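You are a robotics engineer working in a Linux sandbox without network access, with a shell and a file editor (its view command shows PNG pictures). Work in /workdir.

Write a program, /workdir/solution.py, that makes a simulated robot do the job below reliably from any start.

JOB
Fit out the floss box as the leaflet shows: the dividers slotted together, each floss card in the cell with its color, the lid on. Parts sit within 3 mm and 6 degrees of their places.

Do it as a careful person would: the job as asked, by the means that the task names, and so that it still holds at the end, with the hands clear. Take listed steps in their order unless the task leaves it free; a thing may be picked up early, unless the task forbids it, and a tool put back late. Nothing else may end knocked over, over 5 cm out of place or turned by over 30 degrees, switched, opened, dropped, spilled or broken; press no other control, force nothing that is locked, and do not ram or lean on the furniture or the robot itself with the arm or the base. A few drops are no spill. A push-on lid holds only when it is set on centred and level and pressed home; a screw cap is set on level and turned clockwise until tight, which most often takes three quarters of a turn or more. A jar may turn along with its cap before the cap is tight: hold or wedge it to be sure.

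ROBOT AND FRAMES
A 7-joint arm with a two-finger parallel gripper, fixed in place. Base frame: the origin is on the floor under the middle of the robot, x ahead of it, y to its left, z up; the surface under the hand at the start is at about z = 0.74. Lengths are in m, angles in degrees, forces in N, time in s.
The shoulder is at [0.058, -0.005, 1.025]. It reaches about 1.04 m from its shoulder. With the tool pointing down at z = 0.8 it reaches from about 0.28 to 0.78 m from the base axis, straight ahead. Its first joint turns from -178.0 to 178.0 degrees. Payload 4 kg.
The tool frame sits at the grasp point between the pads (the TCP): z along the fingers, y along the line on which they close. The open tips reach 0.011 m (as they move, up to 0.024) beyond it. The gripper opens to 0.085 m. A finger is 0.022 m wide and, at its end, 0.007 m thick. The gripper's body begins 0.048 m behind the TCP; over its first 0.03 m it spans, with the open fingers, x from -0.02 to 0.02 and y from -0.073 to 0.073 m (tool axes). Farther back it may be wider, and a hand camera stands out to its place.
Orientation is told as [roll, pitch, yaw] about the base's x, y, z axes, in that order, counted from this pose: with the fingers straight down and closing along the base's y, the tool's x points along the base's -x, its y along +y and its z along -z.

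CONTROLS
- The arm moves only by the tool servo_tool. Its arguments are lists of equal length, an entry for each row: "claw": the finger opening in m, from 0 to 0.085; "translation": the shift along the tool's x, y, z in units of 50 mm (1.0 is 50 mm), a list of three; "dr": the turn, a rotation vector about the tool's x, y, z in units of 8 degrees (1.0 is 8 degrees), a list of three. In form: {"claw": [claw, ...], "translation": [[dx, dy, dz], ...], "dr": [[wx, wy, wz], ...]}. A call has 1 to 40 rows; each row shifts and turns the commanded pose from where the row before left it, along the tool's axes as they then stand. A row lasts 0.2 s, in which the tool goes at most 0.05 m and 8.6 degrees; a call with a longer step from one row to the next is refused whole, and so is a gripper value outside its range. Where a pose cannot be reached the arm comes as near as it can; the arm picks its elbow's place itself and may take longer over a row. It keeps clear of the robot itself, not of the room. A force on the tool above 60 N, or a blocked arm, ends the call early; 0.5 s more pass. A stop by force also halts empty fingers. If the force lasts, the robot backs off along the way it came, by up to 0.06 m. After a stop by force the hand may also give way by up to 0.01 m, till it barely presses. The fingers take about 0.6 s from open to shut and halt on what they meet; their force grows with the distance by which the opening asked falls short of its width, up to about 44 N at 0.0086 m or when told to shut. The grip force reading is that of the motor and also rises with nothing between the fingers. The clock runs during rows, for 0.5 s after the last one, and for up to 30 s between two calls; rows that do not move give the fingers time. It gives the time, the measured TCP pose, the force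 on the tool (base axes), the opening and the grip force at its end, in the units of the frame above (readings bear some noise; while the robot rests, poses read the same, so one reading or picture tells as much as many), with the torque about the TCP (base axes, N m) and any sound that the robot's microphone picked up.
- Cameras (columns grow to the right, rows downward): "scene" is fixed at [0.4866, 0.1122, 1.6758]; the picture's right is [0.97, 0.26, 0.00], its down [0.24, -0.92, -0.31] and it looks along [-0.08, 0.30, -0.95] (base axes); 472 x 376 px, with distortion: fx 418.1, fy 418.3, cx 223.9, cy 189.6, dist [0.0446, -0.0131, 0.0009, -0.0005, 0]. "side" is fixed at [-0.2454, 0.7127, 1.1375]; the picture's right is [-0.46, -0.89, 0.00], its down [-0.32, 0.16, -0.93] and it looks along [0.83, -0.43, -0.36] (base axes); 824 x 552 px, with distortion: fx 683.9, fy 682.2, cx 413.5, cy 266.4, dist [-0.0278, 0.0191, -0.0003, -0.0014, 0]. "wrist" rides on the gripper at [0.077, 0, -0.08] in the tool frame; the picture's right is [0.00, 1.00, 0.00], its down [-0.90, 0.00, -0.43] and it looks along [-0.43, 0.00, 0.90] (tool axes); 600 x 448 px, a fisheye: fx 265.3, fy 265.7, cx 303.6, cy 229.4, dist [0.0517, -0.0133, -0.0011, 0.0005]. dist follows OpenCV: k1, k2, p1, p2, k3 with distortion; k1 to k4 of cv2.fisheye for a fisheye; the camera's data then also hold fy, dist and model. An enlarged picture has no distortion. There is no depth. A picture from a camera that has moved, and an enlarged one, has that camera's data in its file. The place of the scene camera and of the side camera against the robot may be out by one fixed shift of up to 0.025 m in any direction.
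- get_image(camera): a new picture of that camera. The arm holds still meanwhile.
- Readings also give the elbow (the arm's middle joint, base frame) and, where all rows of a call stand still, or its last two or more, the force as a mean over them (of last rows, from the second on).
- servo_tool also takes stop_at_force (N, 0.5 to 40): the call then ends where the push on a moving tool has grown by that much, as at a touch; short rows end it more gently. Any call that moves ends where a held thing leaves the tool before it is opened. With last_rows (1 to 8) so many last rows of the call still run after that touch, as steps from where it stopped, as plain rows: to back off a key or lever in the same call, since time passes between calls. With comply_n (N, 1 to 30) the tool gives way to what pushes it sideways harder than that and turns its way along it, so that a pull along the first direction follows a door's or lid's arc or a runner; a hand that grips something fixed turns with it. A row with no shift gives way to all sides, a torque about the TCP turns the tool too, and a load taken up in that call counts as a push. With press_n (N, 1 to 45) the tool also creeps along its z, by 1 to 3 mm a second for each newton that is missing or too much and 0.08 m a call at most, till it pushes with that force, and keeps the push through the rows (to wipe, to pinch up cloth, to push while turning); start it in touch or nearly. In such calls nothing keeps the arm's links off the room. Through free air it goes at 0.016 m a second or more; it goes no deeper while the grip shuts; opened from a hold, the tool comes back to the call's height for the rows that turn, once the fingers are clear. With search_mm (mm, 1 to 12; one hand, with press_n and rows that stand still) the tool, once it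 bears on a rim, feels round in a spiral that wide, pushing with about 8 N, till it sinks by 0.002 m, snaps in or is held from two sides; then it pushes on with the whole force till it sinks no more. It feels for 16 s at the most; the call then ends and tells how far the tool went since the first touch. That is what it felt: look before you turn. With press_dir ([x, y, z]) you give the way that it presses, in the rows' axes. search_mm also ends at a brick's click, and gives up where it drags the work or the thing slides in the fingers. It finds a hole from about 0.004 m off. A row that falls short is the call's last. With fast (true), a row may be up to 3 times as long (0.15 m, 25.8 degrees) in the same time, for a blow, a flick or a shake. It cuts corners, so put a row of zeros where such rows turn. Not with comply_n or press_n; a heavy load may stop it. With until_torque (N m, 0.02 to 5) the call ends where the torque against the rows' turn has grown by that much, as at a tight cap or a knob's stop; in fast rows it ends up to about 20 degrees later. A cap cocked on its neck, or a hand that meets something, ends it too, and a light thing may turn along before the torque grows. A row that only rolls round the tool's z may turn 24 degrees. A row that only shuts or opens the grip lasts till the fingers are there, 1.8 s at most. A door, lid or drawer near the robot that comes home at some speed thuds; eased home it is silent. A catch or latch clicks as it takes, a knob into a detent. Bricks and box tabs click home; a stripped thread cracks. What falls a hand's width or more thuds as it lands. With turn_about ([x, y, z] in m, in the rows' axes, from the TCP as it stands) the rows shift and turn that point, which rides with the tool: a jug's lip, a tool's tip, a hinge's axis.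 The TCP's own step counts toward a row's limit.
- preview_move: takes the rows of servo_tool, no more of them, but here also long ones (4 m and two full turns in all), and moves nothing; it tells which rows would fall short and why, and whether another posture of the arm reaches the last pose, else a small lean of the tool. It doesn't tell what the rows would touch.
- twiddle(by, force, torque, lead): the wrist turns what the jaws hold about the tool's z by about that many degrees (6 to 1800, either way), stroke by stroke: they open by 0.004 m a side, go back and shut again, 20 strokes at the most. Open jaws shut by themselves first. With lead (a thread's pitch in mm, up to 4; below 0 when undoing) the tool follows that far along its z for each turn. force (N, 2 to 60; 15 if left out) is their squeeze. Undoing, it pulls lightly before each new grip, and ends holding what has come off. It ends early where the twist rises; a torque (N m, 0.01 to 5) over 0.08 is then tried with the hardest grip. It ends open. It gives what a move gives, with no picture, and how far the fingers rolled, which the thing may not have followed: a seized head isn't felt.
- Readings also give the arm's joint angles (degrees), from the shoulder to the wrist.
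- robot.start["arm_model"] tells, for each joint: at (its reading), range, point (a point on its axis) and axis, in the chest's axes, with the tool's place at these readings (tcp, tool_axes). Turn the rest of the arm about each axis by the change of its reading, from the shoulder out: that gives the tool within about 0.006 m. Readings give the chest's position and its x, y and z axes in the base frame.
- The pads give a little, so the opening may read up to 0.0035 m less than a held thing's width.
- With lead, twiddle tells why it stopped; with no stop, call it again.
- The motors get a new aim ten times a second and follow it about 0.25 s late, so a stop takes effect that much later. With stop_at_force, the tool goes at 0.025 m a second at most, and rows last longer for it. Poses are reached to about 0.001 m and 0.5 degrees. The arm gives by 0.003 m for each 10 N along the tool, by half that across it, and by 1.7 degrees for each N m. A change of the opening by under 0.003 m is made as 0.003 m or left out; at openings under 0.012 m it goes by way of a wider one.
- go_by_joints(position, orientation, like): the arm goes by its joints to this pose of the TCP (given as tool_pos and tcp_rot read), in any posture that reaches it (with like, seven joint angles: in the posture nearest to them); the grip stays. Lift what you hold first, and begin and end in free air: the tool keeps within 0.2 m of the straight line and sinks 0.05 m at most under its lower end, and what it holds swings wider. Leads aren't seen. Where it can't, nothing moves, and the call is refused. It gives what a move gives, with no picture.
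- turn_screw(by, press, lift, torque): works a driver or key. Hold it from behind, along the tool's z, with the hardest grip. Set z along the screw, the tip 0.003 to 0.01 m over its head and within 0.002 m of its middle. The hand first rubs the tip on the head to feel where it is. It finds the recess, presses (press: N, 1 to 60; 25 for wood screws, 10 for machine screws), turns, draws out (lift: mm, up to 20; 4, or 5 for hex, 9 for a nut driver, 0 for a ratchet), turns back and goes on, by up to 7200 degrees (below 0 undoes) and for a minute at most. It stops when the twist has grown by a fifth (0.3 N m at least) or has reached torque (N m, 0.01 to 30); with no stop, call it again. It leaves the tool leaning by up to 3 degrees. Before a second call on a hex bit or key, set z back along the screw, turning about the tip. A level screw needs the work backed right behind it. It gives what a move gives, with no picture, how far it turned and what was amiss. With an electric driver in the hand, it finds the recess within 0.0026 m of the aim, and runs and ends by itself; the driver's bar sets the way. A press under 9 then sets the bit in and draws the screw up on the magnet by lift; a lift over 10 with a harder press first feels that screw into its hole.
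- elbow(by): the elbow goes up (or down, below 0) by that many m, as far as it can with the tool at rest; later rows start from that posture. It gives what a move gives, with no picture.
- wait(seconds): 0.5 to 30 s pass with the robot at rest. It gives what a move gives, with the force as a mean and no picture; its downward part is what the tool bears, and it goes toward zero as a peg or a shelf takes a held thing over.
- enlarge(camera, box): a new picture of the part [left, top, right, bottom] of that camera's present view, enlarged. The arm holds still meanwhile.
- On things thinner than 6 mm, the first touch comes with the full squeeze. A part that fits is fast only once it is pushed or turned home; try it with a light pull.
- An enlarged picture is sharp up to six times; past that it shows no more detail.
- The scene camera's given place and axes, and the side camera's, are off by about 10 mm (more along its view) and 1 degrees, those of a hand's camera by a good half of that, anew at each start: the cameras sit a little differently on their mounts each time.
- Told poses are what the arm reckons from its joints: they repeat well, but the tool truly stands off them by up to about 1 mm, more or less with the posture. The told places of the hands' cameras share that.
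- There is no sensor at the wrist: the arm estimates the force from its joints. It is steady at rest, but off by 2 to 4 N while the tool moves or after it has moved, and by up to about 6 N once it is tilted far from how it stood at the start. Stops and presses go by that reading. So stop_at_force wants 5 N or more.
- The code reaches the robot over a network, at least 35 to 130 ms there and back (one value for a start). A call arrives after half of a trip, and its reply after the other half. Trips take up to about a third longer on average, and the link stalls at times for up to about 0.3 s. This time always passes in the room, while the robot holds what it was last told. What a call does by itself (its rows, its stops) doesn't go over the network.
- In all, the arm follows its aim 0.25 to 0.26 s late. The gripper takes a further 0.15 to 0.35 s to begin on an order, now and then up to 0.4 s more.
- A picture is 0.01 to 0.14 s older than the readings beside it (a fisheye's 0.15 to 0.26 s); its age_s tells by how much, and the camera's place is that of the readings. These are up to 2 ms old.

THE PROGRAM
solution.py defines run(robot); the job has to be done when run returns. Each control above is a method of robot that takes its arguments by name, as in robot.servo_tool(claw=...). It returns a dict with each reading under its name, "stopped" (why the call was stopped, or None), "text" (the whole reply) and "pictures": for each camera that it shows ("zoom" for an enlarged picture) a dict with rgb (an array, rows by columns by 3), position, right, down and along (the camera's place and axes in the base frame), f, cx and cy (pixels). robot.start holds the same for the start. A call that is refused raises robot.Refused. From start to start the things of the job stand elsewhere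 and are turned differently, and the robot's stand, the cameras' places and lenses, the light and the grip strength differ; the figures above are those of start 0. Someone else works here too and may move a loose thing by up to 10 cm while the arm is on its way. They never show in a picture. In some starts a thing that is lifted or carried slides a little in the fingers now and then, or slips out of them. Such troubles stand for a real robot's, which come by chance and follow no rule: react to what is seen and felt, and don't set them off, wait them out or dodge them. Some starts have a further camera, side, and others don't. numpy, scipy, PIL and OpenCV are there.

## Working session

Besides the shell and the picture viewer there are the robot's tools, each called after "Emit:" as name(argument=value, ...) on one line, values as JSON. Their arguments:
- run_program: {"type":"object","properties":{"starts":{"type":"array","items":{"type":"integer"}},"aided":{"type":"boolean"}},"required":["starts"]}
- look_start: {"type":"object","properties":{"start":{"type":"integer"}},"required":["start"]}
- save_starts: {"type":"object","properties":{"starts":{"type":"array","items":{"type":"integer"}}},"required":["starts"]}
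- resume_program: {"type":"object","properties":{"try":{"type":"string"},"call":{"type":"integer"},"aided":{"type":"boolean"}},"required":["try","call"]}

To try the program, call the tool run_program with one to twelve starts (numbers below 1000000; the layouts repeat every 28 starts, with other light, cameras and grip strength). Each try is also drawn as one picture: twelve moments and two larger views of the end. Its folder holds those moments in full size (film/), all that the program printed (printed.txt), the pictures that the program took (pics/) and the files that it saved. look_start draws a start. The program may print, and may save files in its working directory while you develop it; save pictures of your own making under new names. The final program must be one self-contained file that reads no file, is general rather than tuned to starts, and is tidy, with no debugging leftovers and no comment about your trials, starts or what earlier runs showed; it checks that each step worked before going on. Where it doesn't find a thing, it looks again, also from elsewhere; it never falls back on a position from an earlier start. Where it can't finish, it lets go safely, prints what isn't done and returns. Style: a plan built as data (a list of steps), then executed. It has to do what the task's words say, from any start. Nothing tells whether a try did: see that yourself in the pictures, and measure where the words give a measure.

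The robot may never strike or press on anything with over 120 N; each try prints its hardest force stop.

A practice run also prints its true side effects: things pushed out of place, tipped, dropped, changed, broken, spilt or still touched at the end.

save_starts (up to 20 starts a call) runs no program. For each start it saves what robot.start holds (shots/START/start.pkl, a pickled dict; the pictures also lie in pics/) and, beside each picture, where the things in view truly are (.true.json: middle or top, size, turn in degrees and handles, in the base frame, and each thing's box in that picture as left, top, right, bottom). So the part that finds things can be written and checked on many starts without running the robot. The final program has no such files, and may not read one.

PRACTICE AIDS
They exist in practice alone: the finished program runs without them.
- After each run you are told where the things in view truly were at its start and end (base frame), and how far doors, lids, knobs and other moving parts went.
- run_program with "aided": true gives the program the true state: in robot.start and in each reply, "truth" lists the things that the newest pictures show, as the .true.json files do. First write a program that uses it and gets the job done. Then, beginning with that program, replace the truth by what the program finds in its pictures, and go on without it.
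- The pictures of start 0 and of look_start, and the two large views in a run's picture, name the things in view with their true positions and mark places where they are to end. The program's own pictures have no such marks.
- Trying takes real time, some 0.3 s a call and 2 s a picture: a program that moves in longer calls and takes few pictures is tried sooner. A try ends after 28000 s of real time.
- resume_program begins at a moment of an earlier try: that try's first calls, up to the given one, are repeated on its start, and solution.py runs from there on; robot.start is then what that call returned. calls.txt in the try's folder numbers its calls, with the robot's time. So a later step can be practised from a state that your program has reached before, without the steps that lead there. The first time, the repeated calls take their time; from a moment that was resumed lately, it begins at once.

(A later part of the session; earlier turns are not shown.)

```bash
cd /workdir && cat src/d_bench.py
```

```text
# ---------------------------------------------------------------- what stands on the table

class Thing:
    def __init__(self, name, shape, frame, colours=()):
        self.name, self.shape, self.pose, self.colours = name, shape, frame, colours
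        self.seat, self.astray, self.missed, self.pushed = None, False, 0, 0

    @property
    def middle(self):
        return carry(self.pose, self.shape.middle[None])[0]


def points_of(things, near, radius):
    """Points on the things' surfaces, within a level distance of a place."""
    clouds = [carry(thing.pose, thing.shape.skin) for thing in things
              if norm((thing.middle - near)[:2]) < radius + norm(thing.shape.high - thing.shape.middle)]
    points = np.vstack(clouds + [np.zeros((0, 3))])
    return points[norm(points[:, :2] - near[:2], axis=1) < radius]


def slab(name, frame, halves):
    return Thing(name, Shape([block(*halves, (-5, 0))]), frame)


class Bench:
    """The robot at the table: where things are, and how it gets about and looks at them."""

    def __init__(self, robot):
        self.arm = Arm(robot)
        self.eye = Eye(self.arm)
        self.box = self.lid = self.mat = self.held = self.hold = None
        self.parts, self.rails, self.trays = [], [], []

    def things(self, *without):
        return [thing for thing in self.parts + self.rails + [self.box, self.lid]
                if thing and thing is not self.held and thing not in without]

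    def cloud(self, near, radius, *without):
        return points_of(self.things(*without) + self.trays + [self.mat] * bool(self.mat), near, radius)

    def screens(self, thing, *without):
        """What may stand between the camera and a thing."""
        near = [other for other in self.things(thing, self.lid, *without) if norm(other.middle - thing.middle) < 100]
        if self.held and self.held not in (thing, self.lid):
            self.held.pose = self.arm.tool @ self.hold
            near.append(self.held)
        pads = [(pads_shape(self.arm.width), self.arm.tool)] if thing is self.held else []
        return [(other.shape, other.pose) for other in near] + pads

    def in_box(self, thing):
        return (abs(carry(inv(self.box.pose), thing.middle[None])[0]) < (50, 61, 90 if thing is self.lid else 60)).all()

    def set_box(self, frame):
        for thing in self.things(self.box):
            if thing not in self.rails and self.in_box(thing):
                thing.pose = frame @ inv(self.box.pose) @ thing.pose
        self.box.pose = frame

    # ---- moving

    def move(self, *goals, **options):
        """A move that has to arrive, with what is held still in the hand."""
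        stop = self.arm.move(*goals, **options)
        if stop == SHORT:
            for goal in goals[np.argmin([norm((goal - self.arm.tool)[:3, 3]) for goal in goals]):]:
                if stop in (None, SHORT):
                    stop = self.arm.move(goal, step=5, stop_at_force=8)
            self.arm.stuck = stop == SHORT
            if self.arm.stuck and norm(self.arm.tool - goals[-1]) < 5:
                stop = None
        self.check_hold()
        if stop:
            raise Trouble(f"the arm stopped: {stop}")

    def check_hold(self):
        if self.held:
            thing, self.held.pose = self.held, self.arm.tool @ self.hold
            if self.arm.width < 0.7:
                self.held, thing.astray = None, True
                raise Trouble(f"the {thing.name} slipped out")

    def shortfall(self, frame, cloud, gap):
        """How much higher the hand and its load must be to pass over everything with a gap."""
        load = [(hand_shape(self.arm.width), frame)] + ([(self.held.shape, frame @ self.hold)] if self.held else [])
        corners = np.vstack([carry(place, shape.corners) for shape, place in load])
        cloud = cloud[cloud[:, 2] > corners[:, 2].min() - gap]
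        if not len(cloud):
            return 0.0
        near = cdist(corners[:, :2], cloud[:, :2]) < 24
        return max(0.0, (cloud[:, 2] + gap - corners[:, 2:])[near].max(initial=0))

    def travel(self, goal, gap=8.0, claw=None):
        """Straight up as far as needed, across, and straight down."""
        if self.arm.wound_up() and not self.held:
            self.arm.unwind(TABLE + 300)
        ends = [self.arm.aim, goal]
        cloud = self.cloud((ends[0] + goal)[:3, 3] / 2, norm((ends[0] - goal)[:2, 3]) / 2 + 160)[::3]
        ends = [raised(end, self.shortfall(end, cloud, gap)) for end in ends]
        way = self.arm.between(*ends, 15)
        tops = [frame[2, 3] + lack for frame in way for lack in [self.shortfall(frame, cloud, gap)] if lack > 0.5]
        ends = [raised(end, max([0] + [top - end[2, 3] for top in tops])) for end in ends]
        lift = [ends[0]] * 2 if ends[0][2, 3] > self.arm.aim[2, 3] + 0.5 else []
        if lift and claw is not None:
            self.move(*lift, step=20, rest=0)
            lift = []
        self.move(*lift, *[ends[1]] * (2 if ends[1][2, 3] > goal[2, 3] + 0.5 else 0), goal, claw=claw)

    # ---- looking

    def look(self, at, radius, distance, stands):
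        """Pictures of a place from each of the stands; wide ones if no radius is given."""
        views = []
        for stand in stands:
            self.travel(self.eye.stand(at, distance, **stand), gap=15, claw=None if self.held else 85)
            views.append(self.eye.zoom(at, radius) if radius else self.eye.wide())
        return views

    def refit(self, thing, views, spread, least, **options):
        """Fit a thing near where it is thought to be; tells whether it is there."""
        frame, quality = fit(thing.shape, thing.pose, views, spread, self.screens(thing), **options)
        if quality >= least and thing is self.box:
            self.set_box(level(*frame[:3, 3], yaw_of(frame)))
        elif quality >= least:
            thing.pose = frame
        return quality >= least

    def box_spots(self):
        """Places to look for the box: where the first pictures show its mat, then all round."""
        views = [View(picture) for picture in self.arm.robot.start["pictures"].values()]
        spots = apart([blob([view], np.array([400, 0, TABLE]), 800, 5, MAT_COLOUR, 100) for view in views], 150)
        return ([frame[:3, 3] for _, frame in spots] +
                [level(0, 0, 0, bearing)[:3, :3] @ (580, 0, TABLE) for bearing in (0, 45, 90, 25, -25, -60, -90, -30)])

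    def find_empty_box(self):
        """Find the box by its colours; a wall may hide some, so a faint likeness is looked at from above."""
        for spot in ([self.box.pose[:3, 3]] if self.box else []) + self.box_spots():
            for distance, stand in ((380, dict(ahead=16)), (280, dict(lean=0))):
                view, = self.look(spot, None, distance, [stand])
                score, frame = box_guesses(view, np.r_[spot[:2], TABLE + 8], 220)[0]
                if score > 0.58:
                    self.box = Thing("box", BOX, frame)
                    return
                if score < 0.43:
                    break
                spot = frame[:3, 3]
        raise Trouble("the box is not to be seen")

    def feel_floor(self):
        """The empty box's pose with its height as the fingertips feel it; None if they meet it elsewhere."""
        tool = level(*self.box.pose[:3, 3], self.arm.easy_yaw(self.box.middle)) @ DOWN @ pose((0, 0, -tip_of(0)))
        self.travel(raised(tool, 35), claw=0)
        for height, step in ((7, 5), (-8, 1)):
            if self.arm.move(raised(tool, height), step=step, stop_at_force=7, rest=1):
                break
        rise = self.arm.tool[2, 3] - tool[2, 3]
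        self.arm.move(raised(tool, 35), step=15, rest=0)
        return raised(self.box.pose, rise) if abs(rise) < 6 else None

    def measure_box(self, tried):
        """Look at the box from four sides and feel its floor, which also tells how the camera sits on the hand."""
        self.find_empty_box()
        views = self.look(self.box.middle, 85, 190, [dict(lean=0, turn=turn) for turn in (0, -75, 75)] + [{}])
        rough = [fit(BOX, box_guesses(view, self.box.pose[:3, 3], 90)[0][1], [view], (5, 5, 20, 0, 0, 5),
                     rounds=5, tries=1200)[0] for view in views]
        fine = [fit(BOX_FLOOR, frame, [view], (2, 2, 3, 2, 2, 1)) for frame, view in zip(rough, views)]
        found = [edges_found(BOX_FLOOR, frame, view, 1.5) for (frame, _), view in zip(fine, views)]
        _, self.box.pose, misfit = solve_mount(self.eye.mount, rough[0], views, found)
        if misfit > 1.2 or min(quality for _, quality in fine) < 0.5:
            raise Trouble("the views of the box do not agree")
        touched = self.feel_floor()
        if touched is None:
            raise Trouble("the box's floor is not where it was seen")
        self.eye.mount, self.box.pose, _ = solve_mount(self.eye.mount, touched, views, found, felt=30)
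        return True

    def find_trays(self, stand):
        felt = self.box.pose[:3, 3] + (0, 0, FELT_OVER_FLOOR)
        view, = self.look(felt, None, 400, [dict(ahead=16, **stand)])
        self.trays = [slab("tray", frame, np.add(halves, 3)) for _, frame, halves in tray_guesses(view, felt, 480)[:2]]
        image, places = view.plan(self.box.pose[:3, 3] - (0, 0, MAT_UNDER_FLOOR), 280, 2.0)
        green = cv2.morphologyEx(np.uint8(hues(image) @ hues(MAT_COLOUR) > 0.85), cv2.MORPH_OPEN, np.ones((7, 7)))
        for tray in self.trays:
            green &= (abs(carry(inv(tray.pose), places)[..., :2]) > tray.shape.high[:2]).any(-1)
        if green.any():
            middle, size, yaw = cv2.minAreaRect(np.float32(places[green > 0][:, :2]))
            self.mat = slab("mat", level(*middle, places[0, 0, 2], yaw), np.divide(size, 2))

    def find_parts(self, swing):
        """Find the strips, the cards and the lid on the trays; tells whether all are there."""
        found = []
        for tray in self.trays:
            views = self.look(tray.middle + (0, 0, 15), 175, 330, [dict(swing=s, lean=15) for s in (-swing, swing)])
            frames = grid(tray.pose, (*(tray.shape.high[:2] - 16), 0), 2.5, [np.eye(4), level(0, 0, 0, 90)])
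            dividers = apart(hunt(DIVIDER, frames, views, (3, 3, 1, 0, 0, 3), 8, 12), 30)[:4]
            found.append((sum(quality for quality, _ in dividers), dividers, tray, views, frames))
        (*_, card_tray, card_views, card_frames), (_, dividers, _, views, frames) = sorted(found, key=lambda f: f[0])
        free = cdist(frames[:, :2, 3], [frame[:2, 3] for _, frame in dividers]).min(1) > 30
        combs = apart(hunt(COMB, frames[free], views, (3, 3, 1, 0, 0, 3), 6, 12), 30)[:2]
        cards = apart(hunt(CARD, white_topped(card_frames, card_views, 500), card_views, (3, 3, 1, 0, 0, 3), 18, 12), 30)
        felt = colour_at(card_frames[::200, :3, 3], card_views)
        costs = [[norm(shade(face_colour(CARD, frame, card_views) / felt * 125) - shade(colour)) - quality
                  for quality, frame in cards] for colour in FLOSS.values()]
        cards = [cards[k] for k in linear_sum_assignment(costs)[1]]
        kit = ([("comb strip", COMB, *guess) for guess in combs] + [("tab divider", DIVIDER, *guess) for guess in dividers] +
               [(f"{colour} card", CARD, *guess) for colour, guess in zip(FLOSS, cards)])
        teeth = carry(combs[0][1], np.array([(x, 0, COMB.height) for x in range(-34, 35, 17)]))
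        white = (2 * colour_at(teeth, views) + face_colour(COMB, combs[0][1], views)) / 3
        self.parts = [Thing(name, shape, frame, [white if shape is COMB else face_colour(
                          shape, frame, card_views if shape is CARD else views), white])
                      for name, shape, quality, frame in kit if quality > (0.42 if shape is CARD else 0.5)]
        self.rails = [Thing("rails", RAILS[part.shape], part.pose) for part in self.parts]
        knob = blob(views, frames[:, :3, 3].mean(0) + (0, 0, 45), 190, 2, KNOB_COLOUR, 6)[1]
        self.lid = Thing("lid", LID, raised(knob, -45))
        return len(self.parts) == 16

    def find_kit(self, tried):
        stand, swing = (({}, 26), (dict(lean=10, swing=12), 18), (dict(lean=35, swing=-12), 32))[tried % 3]
        self.find_trays(stand)
        if not self.find_parts(swing):
            raise Trouble("not all parts are to be seen")
        self.find_lid()
        return True

    def sunk_in(self, frame):
        """Whether the lid would be deeper on the box there than it can be."""
        x, y, z = (inv(self.box.pose @ LID_SEAT) @ frame)[:3, 3]
        return np.hypot(x, y) < 15 and z < -2.2

    def find_lid(self):
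        """Find the lid by its knob: near where it was, else anywhere on the table."""
        for k, spot in enumerate([self.lid.middle] * 2 + [thing.middle for thing in [self.box] + self.trays]):
            spot, lean = np.r_[spot[:2], self.box.pose[2, 3] + 30], 20 + 4 * k
            views = self.look(spot, 170 if k else 100, 300 if k else 220, [dict(swing=s, lean=lean) for s in (-20, 20)])
            knobs = [blob(views, spot + (0, 0, z), 170 if k else 60, 2, KNOB_COLOUR, 6) for z in range(5, 75, 5)]
            score, knob = max(knobs, key=lambda guess: guess[0])
            if k and score > 0.4:
                views = self.look(knob[:3, 3] - (0, 0, 20), 100, 220, [dict(swing=s, lean=lean) for s in (-20, 20)])
            found = hunt(LID, grid(knob, (4, 4, 6), 2, LID_TURNS) @ level(0, 0, -44), views, (3, 3, 4, 3, 3, 3), 1, 10)
            frame, quality = fit(LID, self.lid.pose, views, (2, 2, 2, 2, 2, 2))
            found = apart(found + [(quality + 0.06 * (quality > 0.5), frame)], 0)
            if score > 0.4 and (found[0][0] < 0.45 or self.lid.astray):
                found += hunt(LID, grid(knob, (3, 3, 6), 3, LID_TILTS) @ level(0, 0, -44), views, (3, 3, 4, 5, 5, 4), 4, 4)
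            quality, frame = apart([(quality * (not self.sunk_in(frame)), frame) for quality, frame in found], 0)[0]
            if score > 0.4 and quality > 0.42:
                self.lid.pose = level(*frame[:3, 3], yaw_of(frame)) if tilt_of(frame) < 2 else frame
                self.lid.astray = False
                return
        raise Trouble("the lid is not to be seen")

    def check_box(self, view):
        """Correct the box's pose from a picture; where it has been moved, find it again. Tells if it was there."""
        cards = sum(part.shape is CARD and self.in_box(part) for part in self.parts)
        spread = (1, 1, 0, 0, 0, 1) if self.held is self.lid else (4, 4, 0, 0, 0, 3)  # the lid's edges can pass for the rim
        if self.refit(self.box, [view], spread, 0.54 - 0.012 * cards):
            return True
        if self.held is self.lid:
            raise Trouble("the box is not to be seen under the lid")
        for lean in (20, 0, 35):
            views = self.look(self.box.middle, 190, 330, [dict(swing=s, lean=lean, ahead=22) for s in (-12, 12)])
            frames = grid(self.box.pose, (120, 120, 0), 4, [level(0, 0, 0, yaw) for yaw in range(-45, 46, 5)])
            quality, frame = hunt(BOX, frames, views, (4, 4, 0, 0, 0, 4), 3, 10)[0]
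            if quality > 0.45:
                self.set_box(frame)
                return False
        raise Trouble("the box is not to be seen")

    def by_seat(self, part):
        """Whether a part is in or over its seat, as far as is known."""
        return part.seat is not None and norm((part.middle - (self.box.pose @ part.seat)[:3, 3])[:2]) < 9

    def read_seat(self, part, view):
        """Find how a part rests in its seat; tells whether it is there."""
        seat = self.box.pose @ part.seat
        if part.shape is CARD:
            whites = sample(view.rgb, view.pixels(carry(self.box.pose, COMB_TOPS)))[0]
            scores = flange_contrast(seat @ RESTS, view, whites[np.argsort(whites.min(1))[-6:]].mean(0))
            frame, there = seat @ RESTS[scores.argmax()], scores.max() > (0.22 if self.in_box(self.lid) else 0.36)
        else:
            frame, quality = fit(part.shape, seat, [view], (1.5, 1.5, 2, 6, 2, 2), self.screens(part))
            there = quality > 0.6
        if there:
            part.pose, part.astray = frame, False
        return there

    def glance(self, shape, frame, aside=0.0):
        """A picture from over an upright part, along its length, or from so many degrees aside."""
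        middle = carry(frame, shape.middle[None])[0]
        turn = wrap(bearing_of(frame) - self.arm.easy_yaw(middle), period=180)
        swing, lean = level(0, 0, 0, turn % 180)[:2, 0] * aside
        radius = 80 if norm(middle - self.box.middle) < 70 else 35 + shape.high[0] / 2
        return self.look(middle, radius, 170 + 1.5 * aside, [dict(lean=lean, swing=swing, turn=turn, ahead=2)])[0]

    def look_in_box(self, part):
        """Look for a part in its seat, and at the cards next to it; tells whether it is there."""
        for _ in range(3):
            view = self.glance(part.shape, self.box.pose @ part.seat)
            if self.check_box(view):
                break
        for other in self.parts:
            if other is not part and other.shape is CARD and self.by_seat(other) and norm(other.seat - part.seat) < 20:
                self.read_seat(other, view)
        return self.read_seat(part, view)

    def ground_under(self, points):
        heights = np.full(len(points), self.box.pose[2, 3] - TABLE_UNDER_FLOOR)
        for ground in [self.mat] * bool(self.mat) + self.trays:
            heights[(abs(carry(inv(ground.pose), points)[:, :2]) < ground.shape.high[:2]).all(1)] = ground.pose[2, 3]
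        return heights

    def inland(self, point):
        """How far a place lies inside the area of the trays and the box."""
        corners = np.vstack([carry(thing.pose, thing.shape.corners) for thing in self.trays + [self.box]])
        return cv2.pointPolygonTest(cv2.convexHull(np.float32(corners[:, :2])), point[:2], True)

    def can_rest(self, thing, cloud):
        """Whether a thing could lie like that: not sunk in, and borne round its middle or wedged between rails."""
        skin = carry(thing.pose, thing.shape.skin)
        gaps = skin[:, 2] - self.ground_under(skin)
        borne = np.float32(skin[np.minimum(gaps, KDTree(cloud).query(skin, distance_upper_bound=4)[0]) < 3, :2])
        overhang = 16 if any(rails.shape.room(rails.pose, skin) < 1 for rails in self.rails) else 4
        return (np.percentile(gaps, 2) > -2.5 and BOX.room(self.box.pose, skin) > -2.4 and len(borne) > 2 and
                cv2.pointPolygonTest(cv2.convexHull(borne), thing.middle[:2], True) > -overhang)

    def search(self, part, spot, turn):
        """Look for a part round a spot, however it lies there: (how sure it is, pose). Over 1 is sure."""
        floor = np.r_[spot[:2], self.box.pose[2, 3] - TABLE_UNDER_FLOOR]
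        stands = [dict(lean=13 + 29 * np.cos(a), swing=29 * np.sin(a)) for a in np.radians(turn + np.array([120, 0, 240]))]
        views = self.look(floor + (0, 0, 25), 115, 250, stands)
        if norm(self.box.middle - floor) < 110:
            self.refit(self.box, views, (4, 4, 0, 0, 0, 3), 0.5)
        known = [thing for thing in self.things(part, self.lid) if norm(thing.middle - floor) < 210]
        cloud, bearers = self.cloud(floor, 210, part, self.lid), self.cloud(floor, 210, part)
        views = [without_edges(view, known, cloud) for view in views]

        def judged(seed):
            guess = Thing(part.name, part.shape, seed)
            others = self.screens(guess, part)
            guess.pose, _ = fit(part.shape, seed, views, (3, 3, 3, 10, 6, 6), others)
            edges, paint = support(part, guess.pose, views, others, cloud)
            sure = (edges + 0.3 * paint) / (0.47 if self.in_box(guess) else 0.6)
            sure *= np.clip(1 + self.inland(guess.middle) / 60, 0.65, 1)
            return sure * (paint > 0.3 and self.can_rest(guess, bearers)), guess.pose

        guesses = [judged(part.pose)]
        if guesses[0][0] < 1.1:
            guesses += [judged(seed) for _, seed in unlike(part.shape, scan(part, views, floor, cloud), 20)]
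        return apart(guesses, 0)[0]

    def stands_at(self, part, frame, spread):
        """Look closely whether a part stands upright about there, and if so take its pose from that."""
        views = [self.glance(part.shape, frame, aside) for aside in (24, 0)]
        frame, quality = fit(part.shape, frame, views, spread, self.screens(part), rounds=5, tries=1500)
        if quality > 0.55:
            part.pose, part.astray = frame, False
        return quality > 0.55

    def track_down(self, part):
        """Search where a part was last known and round about. One that seems to stand gets a close look too."""
        part.astray, guesses = True, []
        round_about = [part.middle + level(0, 0, 0, bearing)[:3, 0] * 110 for bearing in range(0, 360, 60)]
        for k, spot in enumerate([part.middle] * 2 + [spot for spot in round_about if self.inland(spot) > -30]):
            sure, frame = self.search(part, spot, 50 * (k % 2))
            if sure > 0.7 and abs(frame[2, 2]) > 0.93 and not self.in_box(Thing(part.name, part.shape, frame)):
                if self.stands_at(part, frame, (6, 6, 3, 10, 3, 10)):
                    return
                sure *= 0.78
            guesses.append((sure, frame))
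            if sure > 1:
                break
        sure, frame = apart(guesses, 0)[0]
        if sure < 0.75:
            raise Trouble(f"the {part.name} is not to be seen")
        part.pose, part.astray = frame, False

    def locate(self, part):
        """Bring a part's pose up to date. One that has slipped out near its rails may well stand in them again."""
        rails, astray, spread = self.rails[self.parts.index(part)].pose, part.astray, (10, 6, 0.3, 8, 0.3, 4)
        if self.by_seat(part):
            found = self.look_in_box(part) and not (astray and abs(part.pose[2, 2]) < 0.97)
        elif astray:
            found = norm((part.middle - rails[:3, 3])[:2]) < 40 and self.stands_at(part, rails, spread)
        else:
            found = abs(part.pose[2, 2]) > 0.93 and self.stands_at(part, part.pose, spread)
        if not found:
            self.track_down(part)
```

```bash
cd /workdir && cat src/c_fit.py; cat dev/mk.sh; ls dev | tail -30
```

```text
# ---------------------------------------------------------------- fitting shapes to pictures

def match(shape, frames, view, slack, points, ways):
    """For each of many poses: how well the points lie on the picture's edges, within slack mm."""
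    maps = view.edges(shape.faint, int(np.clip(round(slack / view.grain(frames[0, :3, 3])), 1, 14)))
    scores = []
    for chunk in np.array_split(frames, 1 + len(frames) * len(points) // 300000):
        uv, ahead = np.split(view.pixels(carry(chunk, np.vstack([points, points + ways]))), 2, axis=1)
        way = np.arctan2(ahead[..., 0] - uv[..., 0], uv[..., 1] - ahead[..., 1]) * (WAYS / np.pi)
        inside = view.shows(uv)
        u, v = np.moveaxis(np.where(inside[..., None], uv + 0.5, 0).astype(int), -1, 0)
        scores.append(np.where(inside, maps[np.round(way).astype(int) % WAYS, v, u], 50).sum(1) / 255)
    return np.concatenate(scores)


def nudged(shape, frame, by):
    """The pose shifted along and turned about the shape's own axes, at its middle."""
    return frame @ pose(shape.middle + by[..., :3], by[..., 3:]) @ pose(-shape.middle)


def edge_offsets(view, faint, points, ways, reach):
    """Where the strongest edge lies across each point, to a fraction of a pixel."""
    uv = view.pixels(points)
    along = view.pixels(points + 0.1 * ways) - uv
    along /= norm(along, axis=1, keepdims=True) + 1e-9
    across = along[:, ::-1] * (-1, 1)
    ticks = np.arange(-reach - 1, reach + 1.01, 0.5)
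    line = uv[:, None] + across[:, None] * ticks[:, None]
    profile = sum(sample(view.tones(faint), line + k * along[:, None]) for k in (-2, -1, 0, 1, 2)) / 5
    slope = norm(profile[:, 2:] - profile[:, :-2], axis=2)
    best = slope[:, 1:-1].argmax(1) + 1
    a, b, c = (slope[np.arange(len(best)), best + k] for k in (-1, 0, 1))
    offset = ticks[best + 1] + 0.25 * (a - c) / np.minimum(a - 2 * b + c, -1e-9)
    weight = ((b >= a) & (b >= c) & (b > 0.015)) * b / (b + 0.03)
    return uv + across * offset[:, None], across, weight


def edges_found(shape, frame, view, reach, others=()):
    """The shape's visible points and the edges found near them; very fine pixels count for less."""
    keep = shape.seen(frame, view, others)
    keep[0] |= not keep.any()
    points, ways = shape.points[keep], shape.ways[keep] @ frame[:3, :3].T
    scale = max(1.0, 0.28 / view.grain(frame[:3, 3]))
    uv, across, weight = edge_offsets(view, shape.faint, carry(frame, points), ways, reach * scale)
    return points, uv, across / scale, weight


def fit(shape, frame, views, spread, others=(), rounds=4, tries=500):
    """The pose near frame that suits the pictures best, and the share of its edges that are found (0 to 1).

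    spread tells how far it may be off: along and about the shape's own axes.
    """
    spread, by = np.asarray(spread, float), np.zeros(6)
    sway = max(spread[:3].max(), np.radians(spread[3:].max()) * norm(shape.high - shape.low) / 3)
    rng = np.random.default_rng(0)
    crowd = by[None]
    for k in range(rounds):
        scale = 0.5 ** k
        keeps = [np.flatnonzero(shape.seen(nudged(shape, frame, by), view, others)) for view in views]
        keeps = [keep[::1 + len(keep) // 130] for keep in keeps]
        crowd = np.vstack([crowd, crowd[rng.integers(len(crowd), size=tries)] +
                           rng.uniform(-1, 1, (tries, 6)) * spread * scale])
        frames = nudged(shape, frame, crowd)
        score = sum(match(shape, frames, view, sway * scale / 4, shape.points[keep], shape.ways[keep])
                    for view, keep in zip(views, keeps)) / max(1, sum(map(len, keeps)))
        crowd = crowd[np.argsort(0.01 * ((crowd / np.maximum(spread, 1e-9)) ** 2).sum(1) - score)[:12]]
        by = crowd[0]
    for reach in (3, 2, 1.5):
        found = [(view, *edges_found(shape, nudged(shape, frame, by), view, reach, others)) for view in views]
        weight = np.concatenate([f[4] for f in found])
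        for _ in range(2):
            frames = nudged(shape, frame, by + np.vstack([np.zeros(6), 0.01 * np.eye(6)]))
            misses = np.hstack([((view.pixels(carry(frames, points)) - uv) * across).sum(2)
                                for view, points, uv, across, _ in found])
            slopes = (misses[1:] - misses[0]) / 0.01
            pull = slopes * weight / (1 + (misses[0] / (0.4 * reach)) ** 2)
            prior = 10 / np.maximum(spread, 1e-4) ** 2
            by = by - np.linalg.solve(pull @ slopes.T + np.diag(prior), pull @ misses[0] + prior * by)
    return nudged(shape, frame, by), float((np.minimum(1, 1.5 * weight) * (abs(misses[0]) < 1.3)).mean())


CHROMA = np.float32([[1, 0], [-.5, .866], [-.5, -.866]])


def hues(rgb):
    """Colours as unit vectors of hue, shortened where they are grey."""
    rgb = np.asarray(rgb, np.float32)
    chroma = rgb @ CHROMA / (rgb.max(-1, keepdims=True) + 20)
    return chroma / np.maximum(norm(chroma, axis=-1, keepdims=True), 0.2)


def blob(views, middle, half, grain, colour, width):
    """The place on the level plane through middle where all views show most of a hue, and how much."""
    plans = [view.plan(middle, half, grain) for view in views]
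    score = np.min([cv2.GaussianBlur(np.float32(hues(image) @ hues(colour) > 0.88), (0, 0), width / grain)
                    for image, _ in plans], 0)
    best = np.unravel_index(score.argmax(), score.shape)
    return score[best], level(*plans[0][1][best])


def box_guesses(view, middle, half):
    """Level poses at which the picture shows the pattern of the cells' colours, best first."""
    image, places = view.plan(middle, half, 2.0)
    colour = cv2.GaussianBlur(hues(image), (0, 0), 1.0)
    wanted = hues(list(COLOURS.values()))
    likeness = [np.exp(-((colour - w) ** 2).sum(2) / 0.2) for w in wanted]
    guesses = []
    for yaw in range(0, 360, 5):
        score = 0
        for like, (x, y) in zip(likeness, CELLS.values()):
            for dx, dy, _ in carry(level(0, 0, 0, yaw), np.array([(x, y + d, 0) for d in (-10, 0, 10)])):
                score = score + np.roll(like, (-round(dy / 2), -round(dx / 2)), (0, 1))
        best = np.unravel_index(score.argmax(), score.shape)
        guesses.append((score[best] / 30, level(*places[best], yaw)))
    return sorted(guesses, key=lambda guess: -guess[0])


def solve_mount(mount, box, views, found, felt=0.0):
    """The camera's mount and the box's pose that explain the edges found from several sides; also the worst misfit.

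    felt is the weight of the box's given height.
    """
    def misses(x):
        slips = x[10:].reshape(-1, 3)
        out = [x[:3] / 10, x[3:6], 12 * slips.ravel(), felt * (x[8:9] - box[2, 3])]
        for view, slip, (points, uv, across, weight) in zip(views, slips, found):
            view.frame = view.tool @ mount @ pose(x[:3], x[3:6])
            out.append(((view.pixels(carry(level(*x[6:10]), points) + slip) - uv) * across).sum(1) * weight)
        return np.concatenate(out)

    start = np.r_[np.zeros(6), box[:3, 3], yaw_of(box), np.zeros(3 * len(views))]
    x = least_squares(misses, least_squares(misses, start).x, loss="soft_l1").x
    return mount @ pose(x[:3], x[3:6]), level(*x[6:10]), abs(x[10:]).max()


def tray_guesses(view, middle, half):
    """Rectangles of cool felt on the warm table, best first: (contrast, pose, half sizes)."""
    image, places = view.plan(middle, half, 2.0)
    red, _, blue = np.moveaxis(image.astype(np.float32), -1, 0)
    warmth = np.minimum((red - blue) / (red + blue + 20), 0.25)
    warmth[hues(image) @ hues(MAT_COLOUR) > 0.8] = 0.25
    centre, sides, guesses = (len(image) - 1) / 2, (66, 71), []
    for yaw in np.arange(0, 180, 1.5):
        turned = cv2.warpAffine(warmth, cv2.getRotationMatrix2D((centre, centre), yaw, 1), warmth.shape)
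        rims = []
        for axis, side in zip((1, 0), sides):
            strip = cv2.blur(turned, (2, 110) if axis else (110, 2))
            step = np.minimum(np.roll(strip, -2, axis) - np.roll(strip, 2, axis), 0.12)
            rims += [(axis, side, step), (axis, -side, np.minimum(-step, 0.12))]
        score = sum(np.roll(cv2.dilate(step, np.ones((1, 9) if axis else (9, 1))), -side, axis)
                    for axis, side, step in rims)
        for _ in range(2):
            cell = np.unravel_index(score.argmax(), score.shape)
            ends = [first + np.roll(step, -first, axis).take(cell[1 - axis], 1 - axis)[:13].argmax()
                    for axis, side, step in rims for first in [cell[axis] + side - 6]]
            (x1, x0), (y1, y0) = 2.0 * (np.reshape(ends, (2, 2)) - centre)
            guesses.append((score[cell] / 4, level(*middle, yaw) @ level((x0 + x1) / 2, (y0 + y1) / 2, 0),
                            ((x1 - x0) / 2, (y1 - y0) / 2)))
            cv2.circle(score, cell[::-1], 100, 0, -1)
    return apart(guesses, 200)


def apart(guesses, distance):
    """Guesses (score, pose, ...) by falling score, without those that lie near a better one."""
    kept = []
    for guess in sorted(guesses, key=lambda guess: -guess[0]):
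        if all(norm(guess[1][:3, 3] - other[1][:3, 3]) > distance for other in kept):
            kept.append(guess)
    return kept


def grid(frame, halves, step, turns):
    """Poses over a block of places round frame, each with all the given turns."""
    ticks = [np.arange(-(h // step), h // step + 1) * step for h in halves]
    places = pose(np.stack(np.meshgrid(*ticks), -1).reshape(-1, 3))
    return (frame @ places[:, None] @ np.asarray(turns)[None]).reshape(-1, 4, 4)


def hunt(shape, frames, views, spread, count, distance, others=()):
    """Fit the shape at the most promising of many poses: (share of edges found, pose), best first."""
    score = sum(match(shape, frames, view, 2.5, *shape.rough) for view in views)
    best = np.argsort(-score)[:400 * count]
    seeds = apart(zip(score[best], frames[best]), distance)[:count]
    return apart([fit(shape, seed, views, spread, others)[::-1] for _, seed in seeds], distance)


def white_topped(frames, views, count):
    """So many of the poses of a card at which all views show its upper edge whitest."""
    tops, rises = carry(frames, np.array([(x, 0, CARD.height) for x in range(-14, 15, 7)])), []
    for view in views:
        white = cv2.GaussianBlur(view.rgb, (0, 0), 0.8).min(2)
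        near = np.ones((2 * round(2 / view.grain(frames[0, :3, 3])) + 1,) * 2)
        rise = cv2.dilate(white, near) / np.float32(cv2.medianBlur(white, 61) + 10.0)
        rises.append(sample(rise, view.pixels(tops)).min(1))
    return frames[np.argsort(-np.min(rises, 0))[:count]]


def colour_at(points, views):
    return np.median(np.vstack([sample(view.rgb, view.pixels(points))[0] for view in views]), 0)


def face_colour(shape, frame, views):
    """The colour of a plate in the view that faces it best."""
    return colour_at(carry(frame, shape.faces[0]), [max(views, key=lambda view: abs((inv(frame) @ view.frame)[1, 3]))])


def shade(rgb):
    """A colour as hue with strength, and brightness: nearby values look alike."""
    rgb = np.asarray(rgb, np.float32)
    peak = rgb.max(-1, keepdims=True) + 1
    return np.concatenate([rgb @ CHROMA / peak, 0.35 * np.log(peak)], -1)


def likeness(view, colour):
    """For each pixel: how much it looks like a colour, in more or less light (0 to 255)."""
    off = (shade(cv2.blur(view.rgb, (5, 5))) - shade(colour)) * (1, 1, 0.6)
    return np.uint8(255 * np.exp(-(off ** 2).sum(-1) / (0.12 + 0.25 * norm(shade(colour)[:2])) ** 2))


def flange_contrast(frames, view, white):
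    """For each pose of an upright card: how much whiter its upper flange is than what lies beside it."""
    rgb = cv2.GaussianBlur(view.rgb, (0, 0), 0.8) / np.float32(white)
    whiteness = 3 * rgb.min(2) - 2 * rgb.max(2)
    whiteness = np.clip(whiteness / np.float32(np.percentile(whiteness, 99.5)), 0, 1)
    eyes = carry(inv(frames), view.frame[None, :3, 3])[:, 0]
    foot = 7.5 * eyes[:, 1] / eyes[:, 2]
    low, high = np.minimum(foot, 0) - 0.75, np.maximum(foot, 0) + 0.75
    lines = np.stack([0 * foot - 0.35, 0 * foot + 0.35, foot, low - 0.5, high + 0.5], 1)
    points = np.stack(np.broadcast_arrays(np.linspace(-15, 15, 11), lines[..., None], CARD.height), -1)
    found = sample(whiteness, view.pixels(carry(frames, points.reshape(len(frames), -1, 3))))
    return found.reshape(points.shape[:3]).mean(2) @ (0.35, 0.35, 0.3, -0.5, -0.5)


# ---------------------------------------------------------------- searching for a part that lies anyhow

VOXEL = 2.5


def way_of(view, points, ways):
    """Which of the WAYS directions edges have in a picture."""
    along = view.pixels(points + ways) - view.pixels(points)
    return np.round(np.arctan2(along[..., 0], -along[..., 1]) * (WAYS / np.pi)).astype(int) % WAYS


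def in_sight(view, points, cloud):
    """Which points are in the picture and not behind the cloud."""
    cell = VOXEL / view.grain(points.reshape(-1, 3).mean(0))
    size = (np.array(view.rgb.shape[1::-1]) / cell).astype(int) + 2

    def cells(places):
        u, v = np.moveaxis(np.clip(view.pixels(places) / cell + 1, 0, size).astype(int), -1, 0)
        return (u, v), norm(places - view.frame[:3, 3], axis=-1)

    nearest = np.full(size + 1, np.inf)
    np.minimum.at(nearest, *cells(cloud))
    index, distance = cells(points)
    return view.shows(view.pixels(points)) & (distance < nearest[index] + 2 * VOXEL)


def without_edges(view, things, cloud):
    """A copy of a view in which the edges of known things are wiped out."""
    maps = view.edges(False, None).copy()
    for thing in things:
        points, ways = carry(thing.pose, thing.shape.points), thing.shape.ways @ thing.pose[:3, :3].T
        keep = thing.shape.seen(thing.pose, view, ()) & in_sight(view, points, cloud)
        ends = np.round(view.pixels(points[keep, None] + ways[keep, None] * [[-1.5], [1.5]])).astype(int).tolist()
        for (a, b), way in zip(ends, way_of(view, points[keep], ways[keep])):
            for k in (-1, 0, 1):
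                cv2.line(maps[(way + k) % WAYS], a, b, 0, round(1.8 / view.grain(points[0])) + 1)
    view = copy.copy(view)
    view.cache = {(False, None): maps}
    return view


def attitudes(shape):
    """Turns that cover all ways in which a plate can lie."""
    step, roll = np.degrees(5.5 / (shape.high - shape.middle)[[0, 2]])
    angles = [(yaw, pitch, turn) for pitch in np.arange(0, 90 + step / 2, step)
              for yaw in np.arange(0, 360 if pitch else 180, step / max(np.cos(np.radians(pitch)), 0.1))
              for turn in np.arange(0, 360, 90 / round(90 / roll))]
    return pose(turn=Rotation.from_euler("ZYX", angles, degrees=True).as_rotvec(degrees=True))


def scan(part, views, floor, cloud):
    """For each attitude the place over floor at which most of the part's edges and colours show: (score, pose)."""
    shape, ticks = part.shape, VOXEL * np.arange(-50, 51)
    places = np.stack(np.meshgrid(VOXEL * np.arange(44), ticks, ticks, indexing="ij")[::-1], -1).reshape(-1, 3) + floor
    strides = len(ticks) ** np.arange(3)
    pad, span = 24 * strides[2], 28 * strides[2]
    volumes = []
    for view in views:
        maps = np.concatenate([view.edges(False, round(VOXEL / view.grain(floor))),
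                               [likeness(view, colour) for colour in part.colours]])
        shown = in_sight(view, places, cloud)
        u, v = np.where(shown[:, None], view.pixels(places) + 0.5, 0).astype(int).T
        volumes.append(np.pad(np.where(shown, maps[:, v, u], 50) // 4, ((0, 0), (pad, pad))))

    @functools.lru_cache(200)
    def evidence(layers):
        return sum(volume[layer].astype(np.uint16) for volume, layer in zip(volumes, layers))

    turns = attitudes(shape)
    points = np.vstack([shape.rough[0], *shape.faces])
    offsets = pad + np.round(carry(turns, points - shape.middle) / VOXEL).astype(int) @ strides
    ways = np.stack([way_of(view, floor, carry(turns, shape.rough[1])) for view in views], -1).tolist()
    paints = [[WAYS + k] * len(views) for k, face in enumerate(shape.faces) for _ in face]
    for turn, starts, layers in zip(turns, offsets, ways):
        score = np.zeros(span, np.uint16)
        for start, layer in zip(starts, layers + paints):
            score += evidence(tuple(layer))[start:start + span]
        best = score.argmax()
        yield score[best] / (64 * len(views) * len(points)), pose(places[best]) @ turn @ pose(-shape.middle)


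def unlike(shape, guesses, count):
    """The best guesses (score, pose) that differ from each other."""
    probes = shape.middle + (shape.high - shape.middle) * [(-1, 0, 0), (1, 0, 0), (0, 0, 1)]
    kept, taken = [], np.full((1, 3, 3), np.inf)
    for score, frame in sorted(guesses, key=lambda guess: -guess[0]):
        if len(kept) < count and norm(taken - carry(frame, probes), axis=2).max(1).min() > 8:
            kept.append((score, frame))
            taken = np.concatenate([taken, carry(frame @ np.array(shape.twins), probes)])
    return kept


def support(part, frame, views, others, cloud):
    """How well the views bear out a pose, by edges and by colours (0 to 1)."""
    shape, edges, paints = part.shape, [], []
    for view in views:
        keep = shape.seen(frame, view, others)
        edges.append((match(shape, frame[None], view, 0.5, shape.points[keep], shape.ways[keep])[0], keep.sum()))
        for face, colour in zip(shape.faces, part.colours):
            points = carry(frame, face)
            shown = in_sight(view, points, cloud)
            paints.append((sample(likeness(view, colour), view.pixels(points))[0][shown].sum() / 255, shown.sum()))
    (edges, many), (paints, some) = np.sum(edges, 0), np.sum(paints, 0)
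    return edges / (many + 30), paints / (some + 1)
#!/bin/bash
cd /workdir; cat src/*.py > solution.py; for t in "$@"; do cat dev/$t.py >> solution.py; done; python -c "import solution"
u1.py
u2.py
u3.py
u4.py
u5.py
u6.py
u7.py
u8.py
u9.py
vis.py
w1.py
w2.py
w3.py
w4.py
w5.py
w6.py
w7.py
w8.py
w9.py
x1.py
x10.py
x11.py
x2.py
x3.py
x4.py
x5.py
x6.py
x7.py
x8.py
x9.py
```

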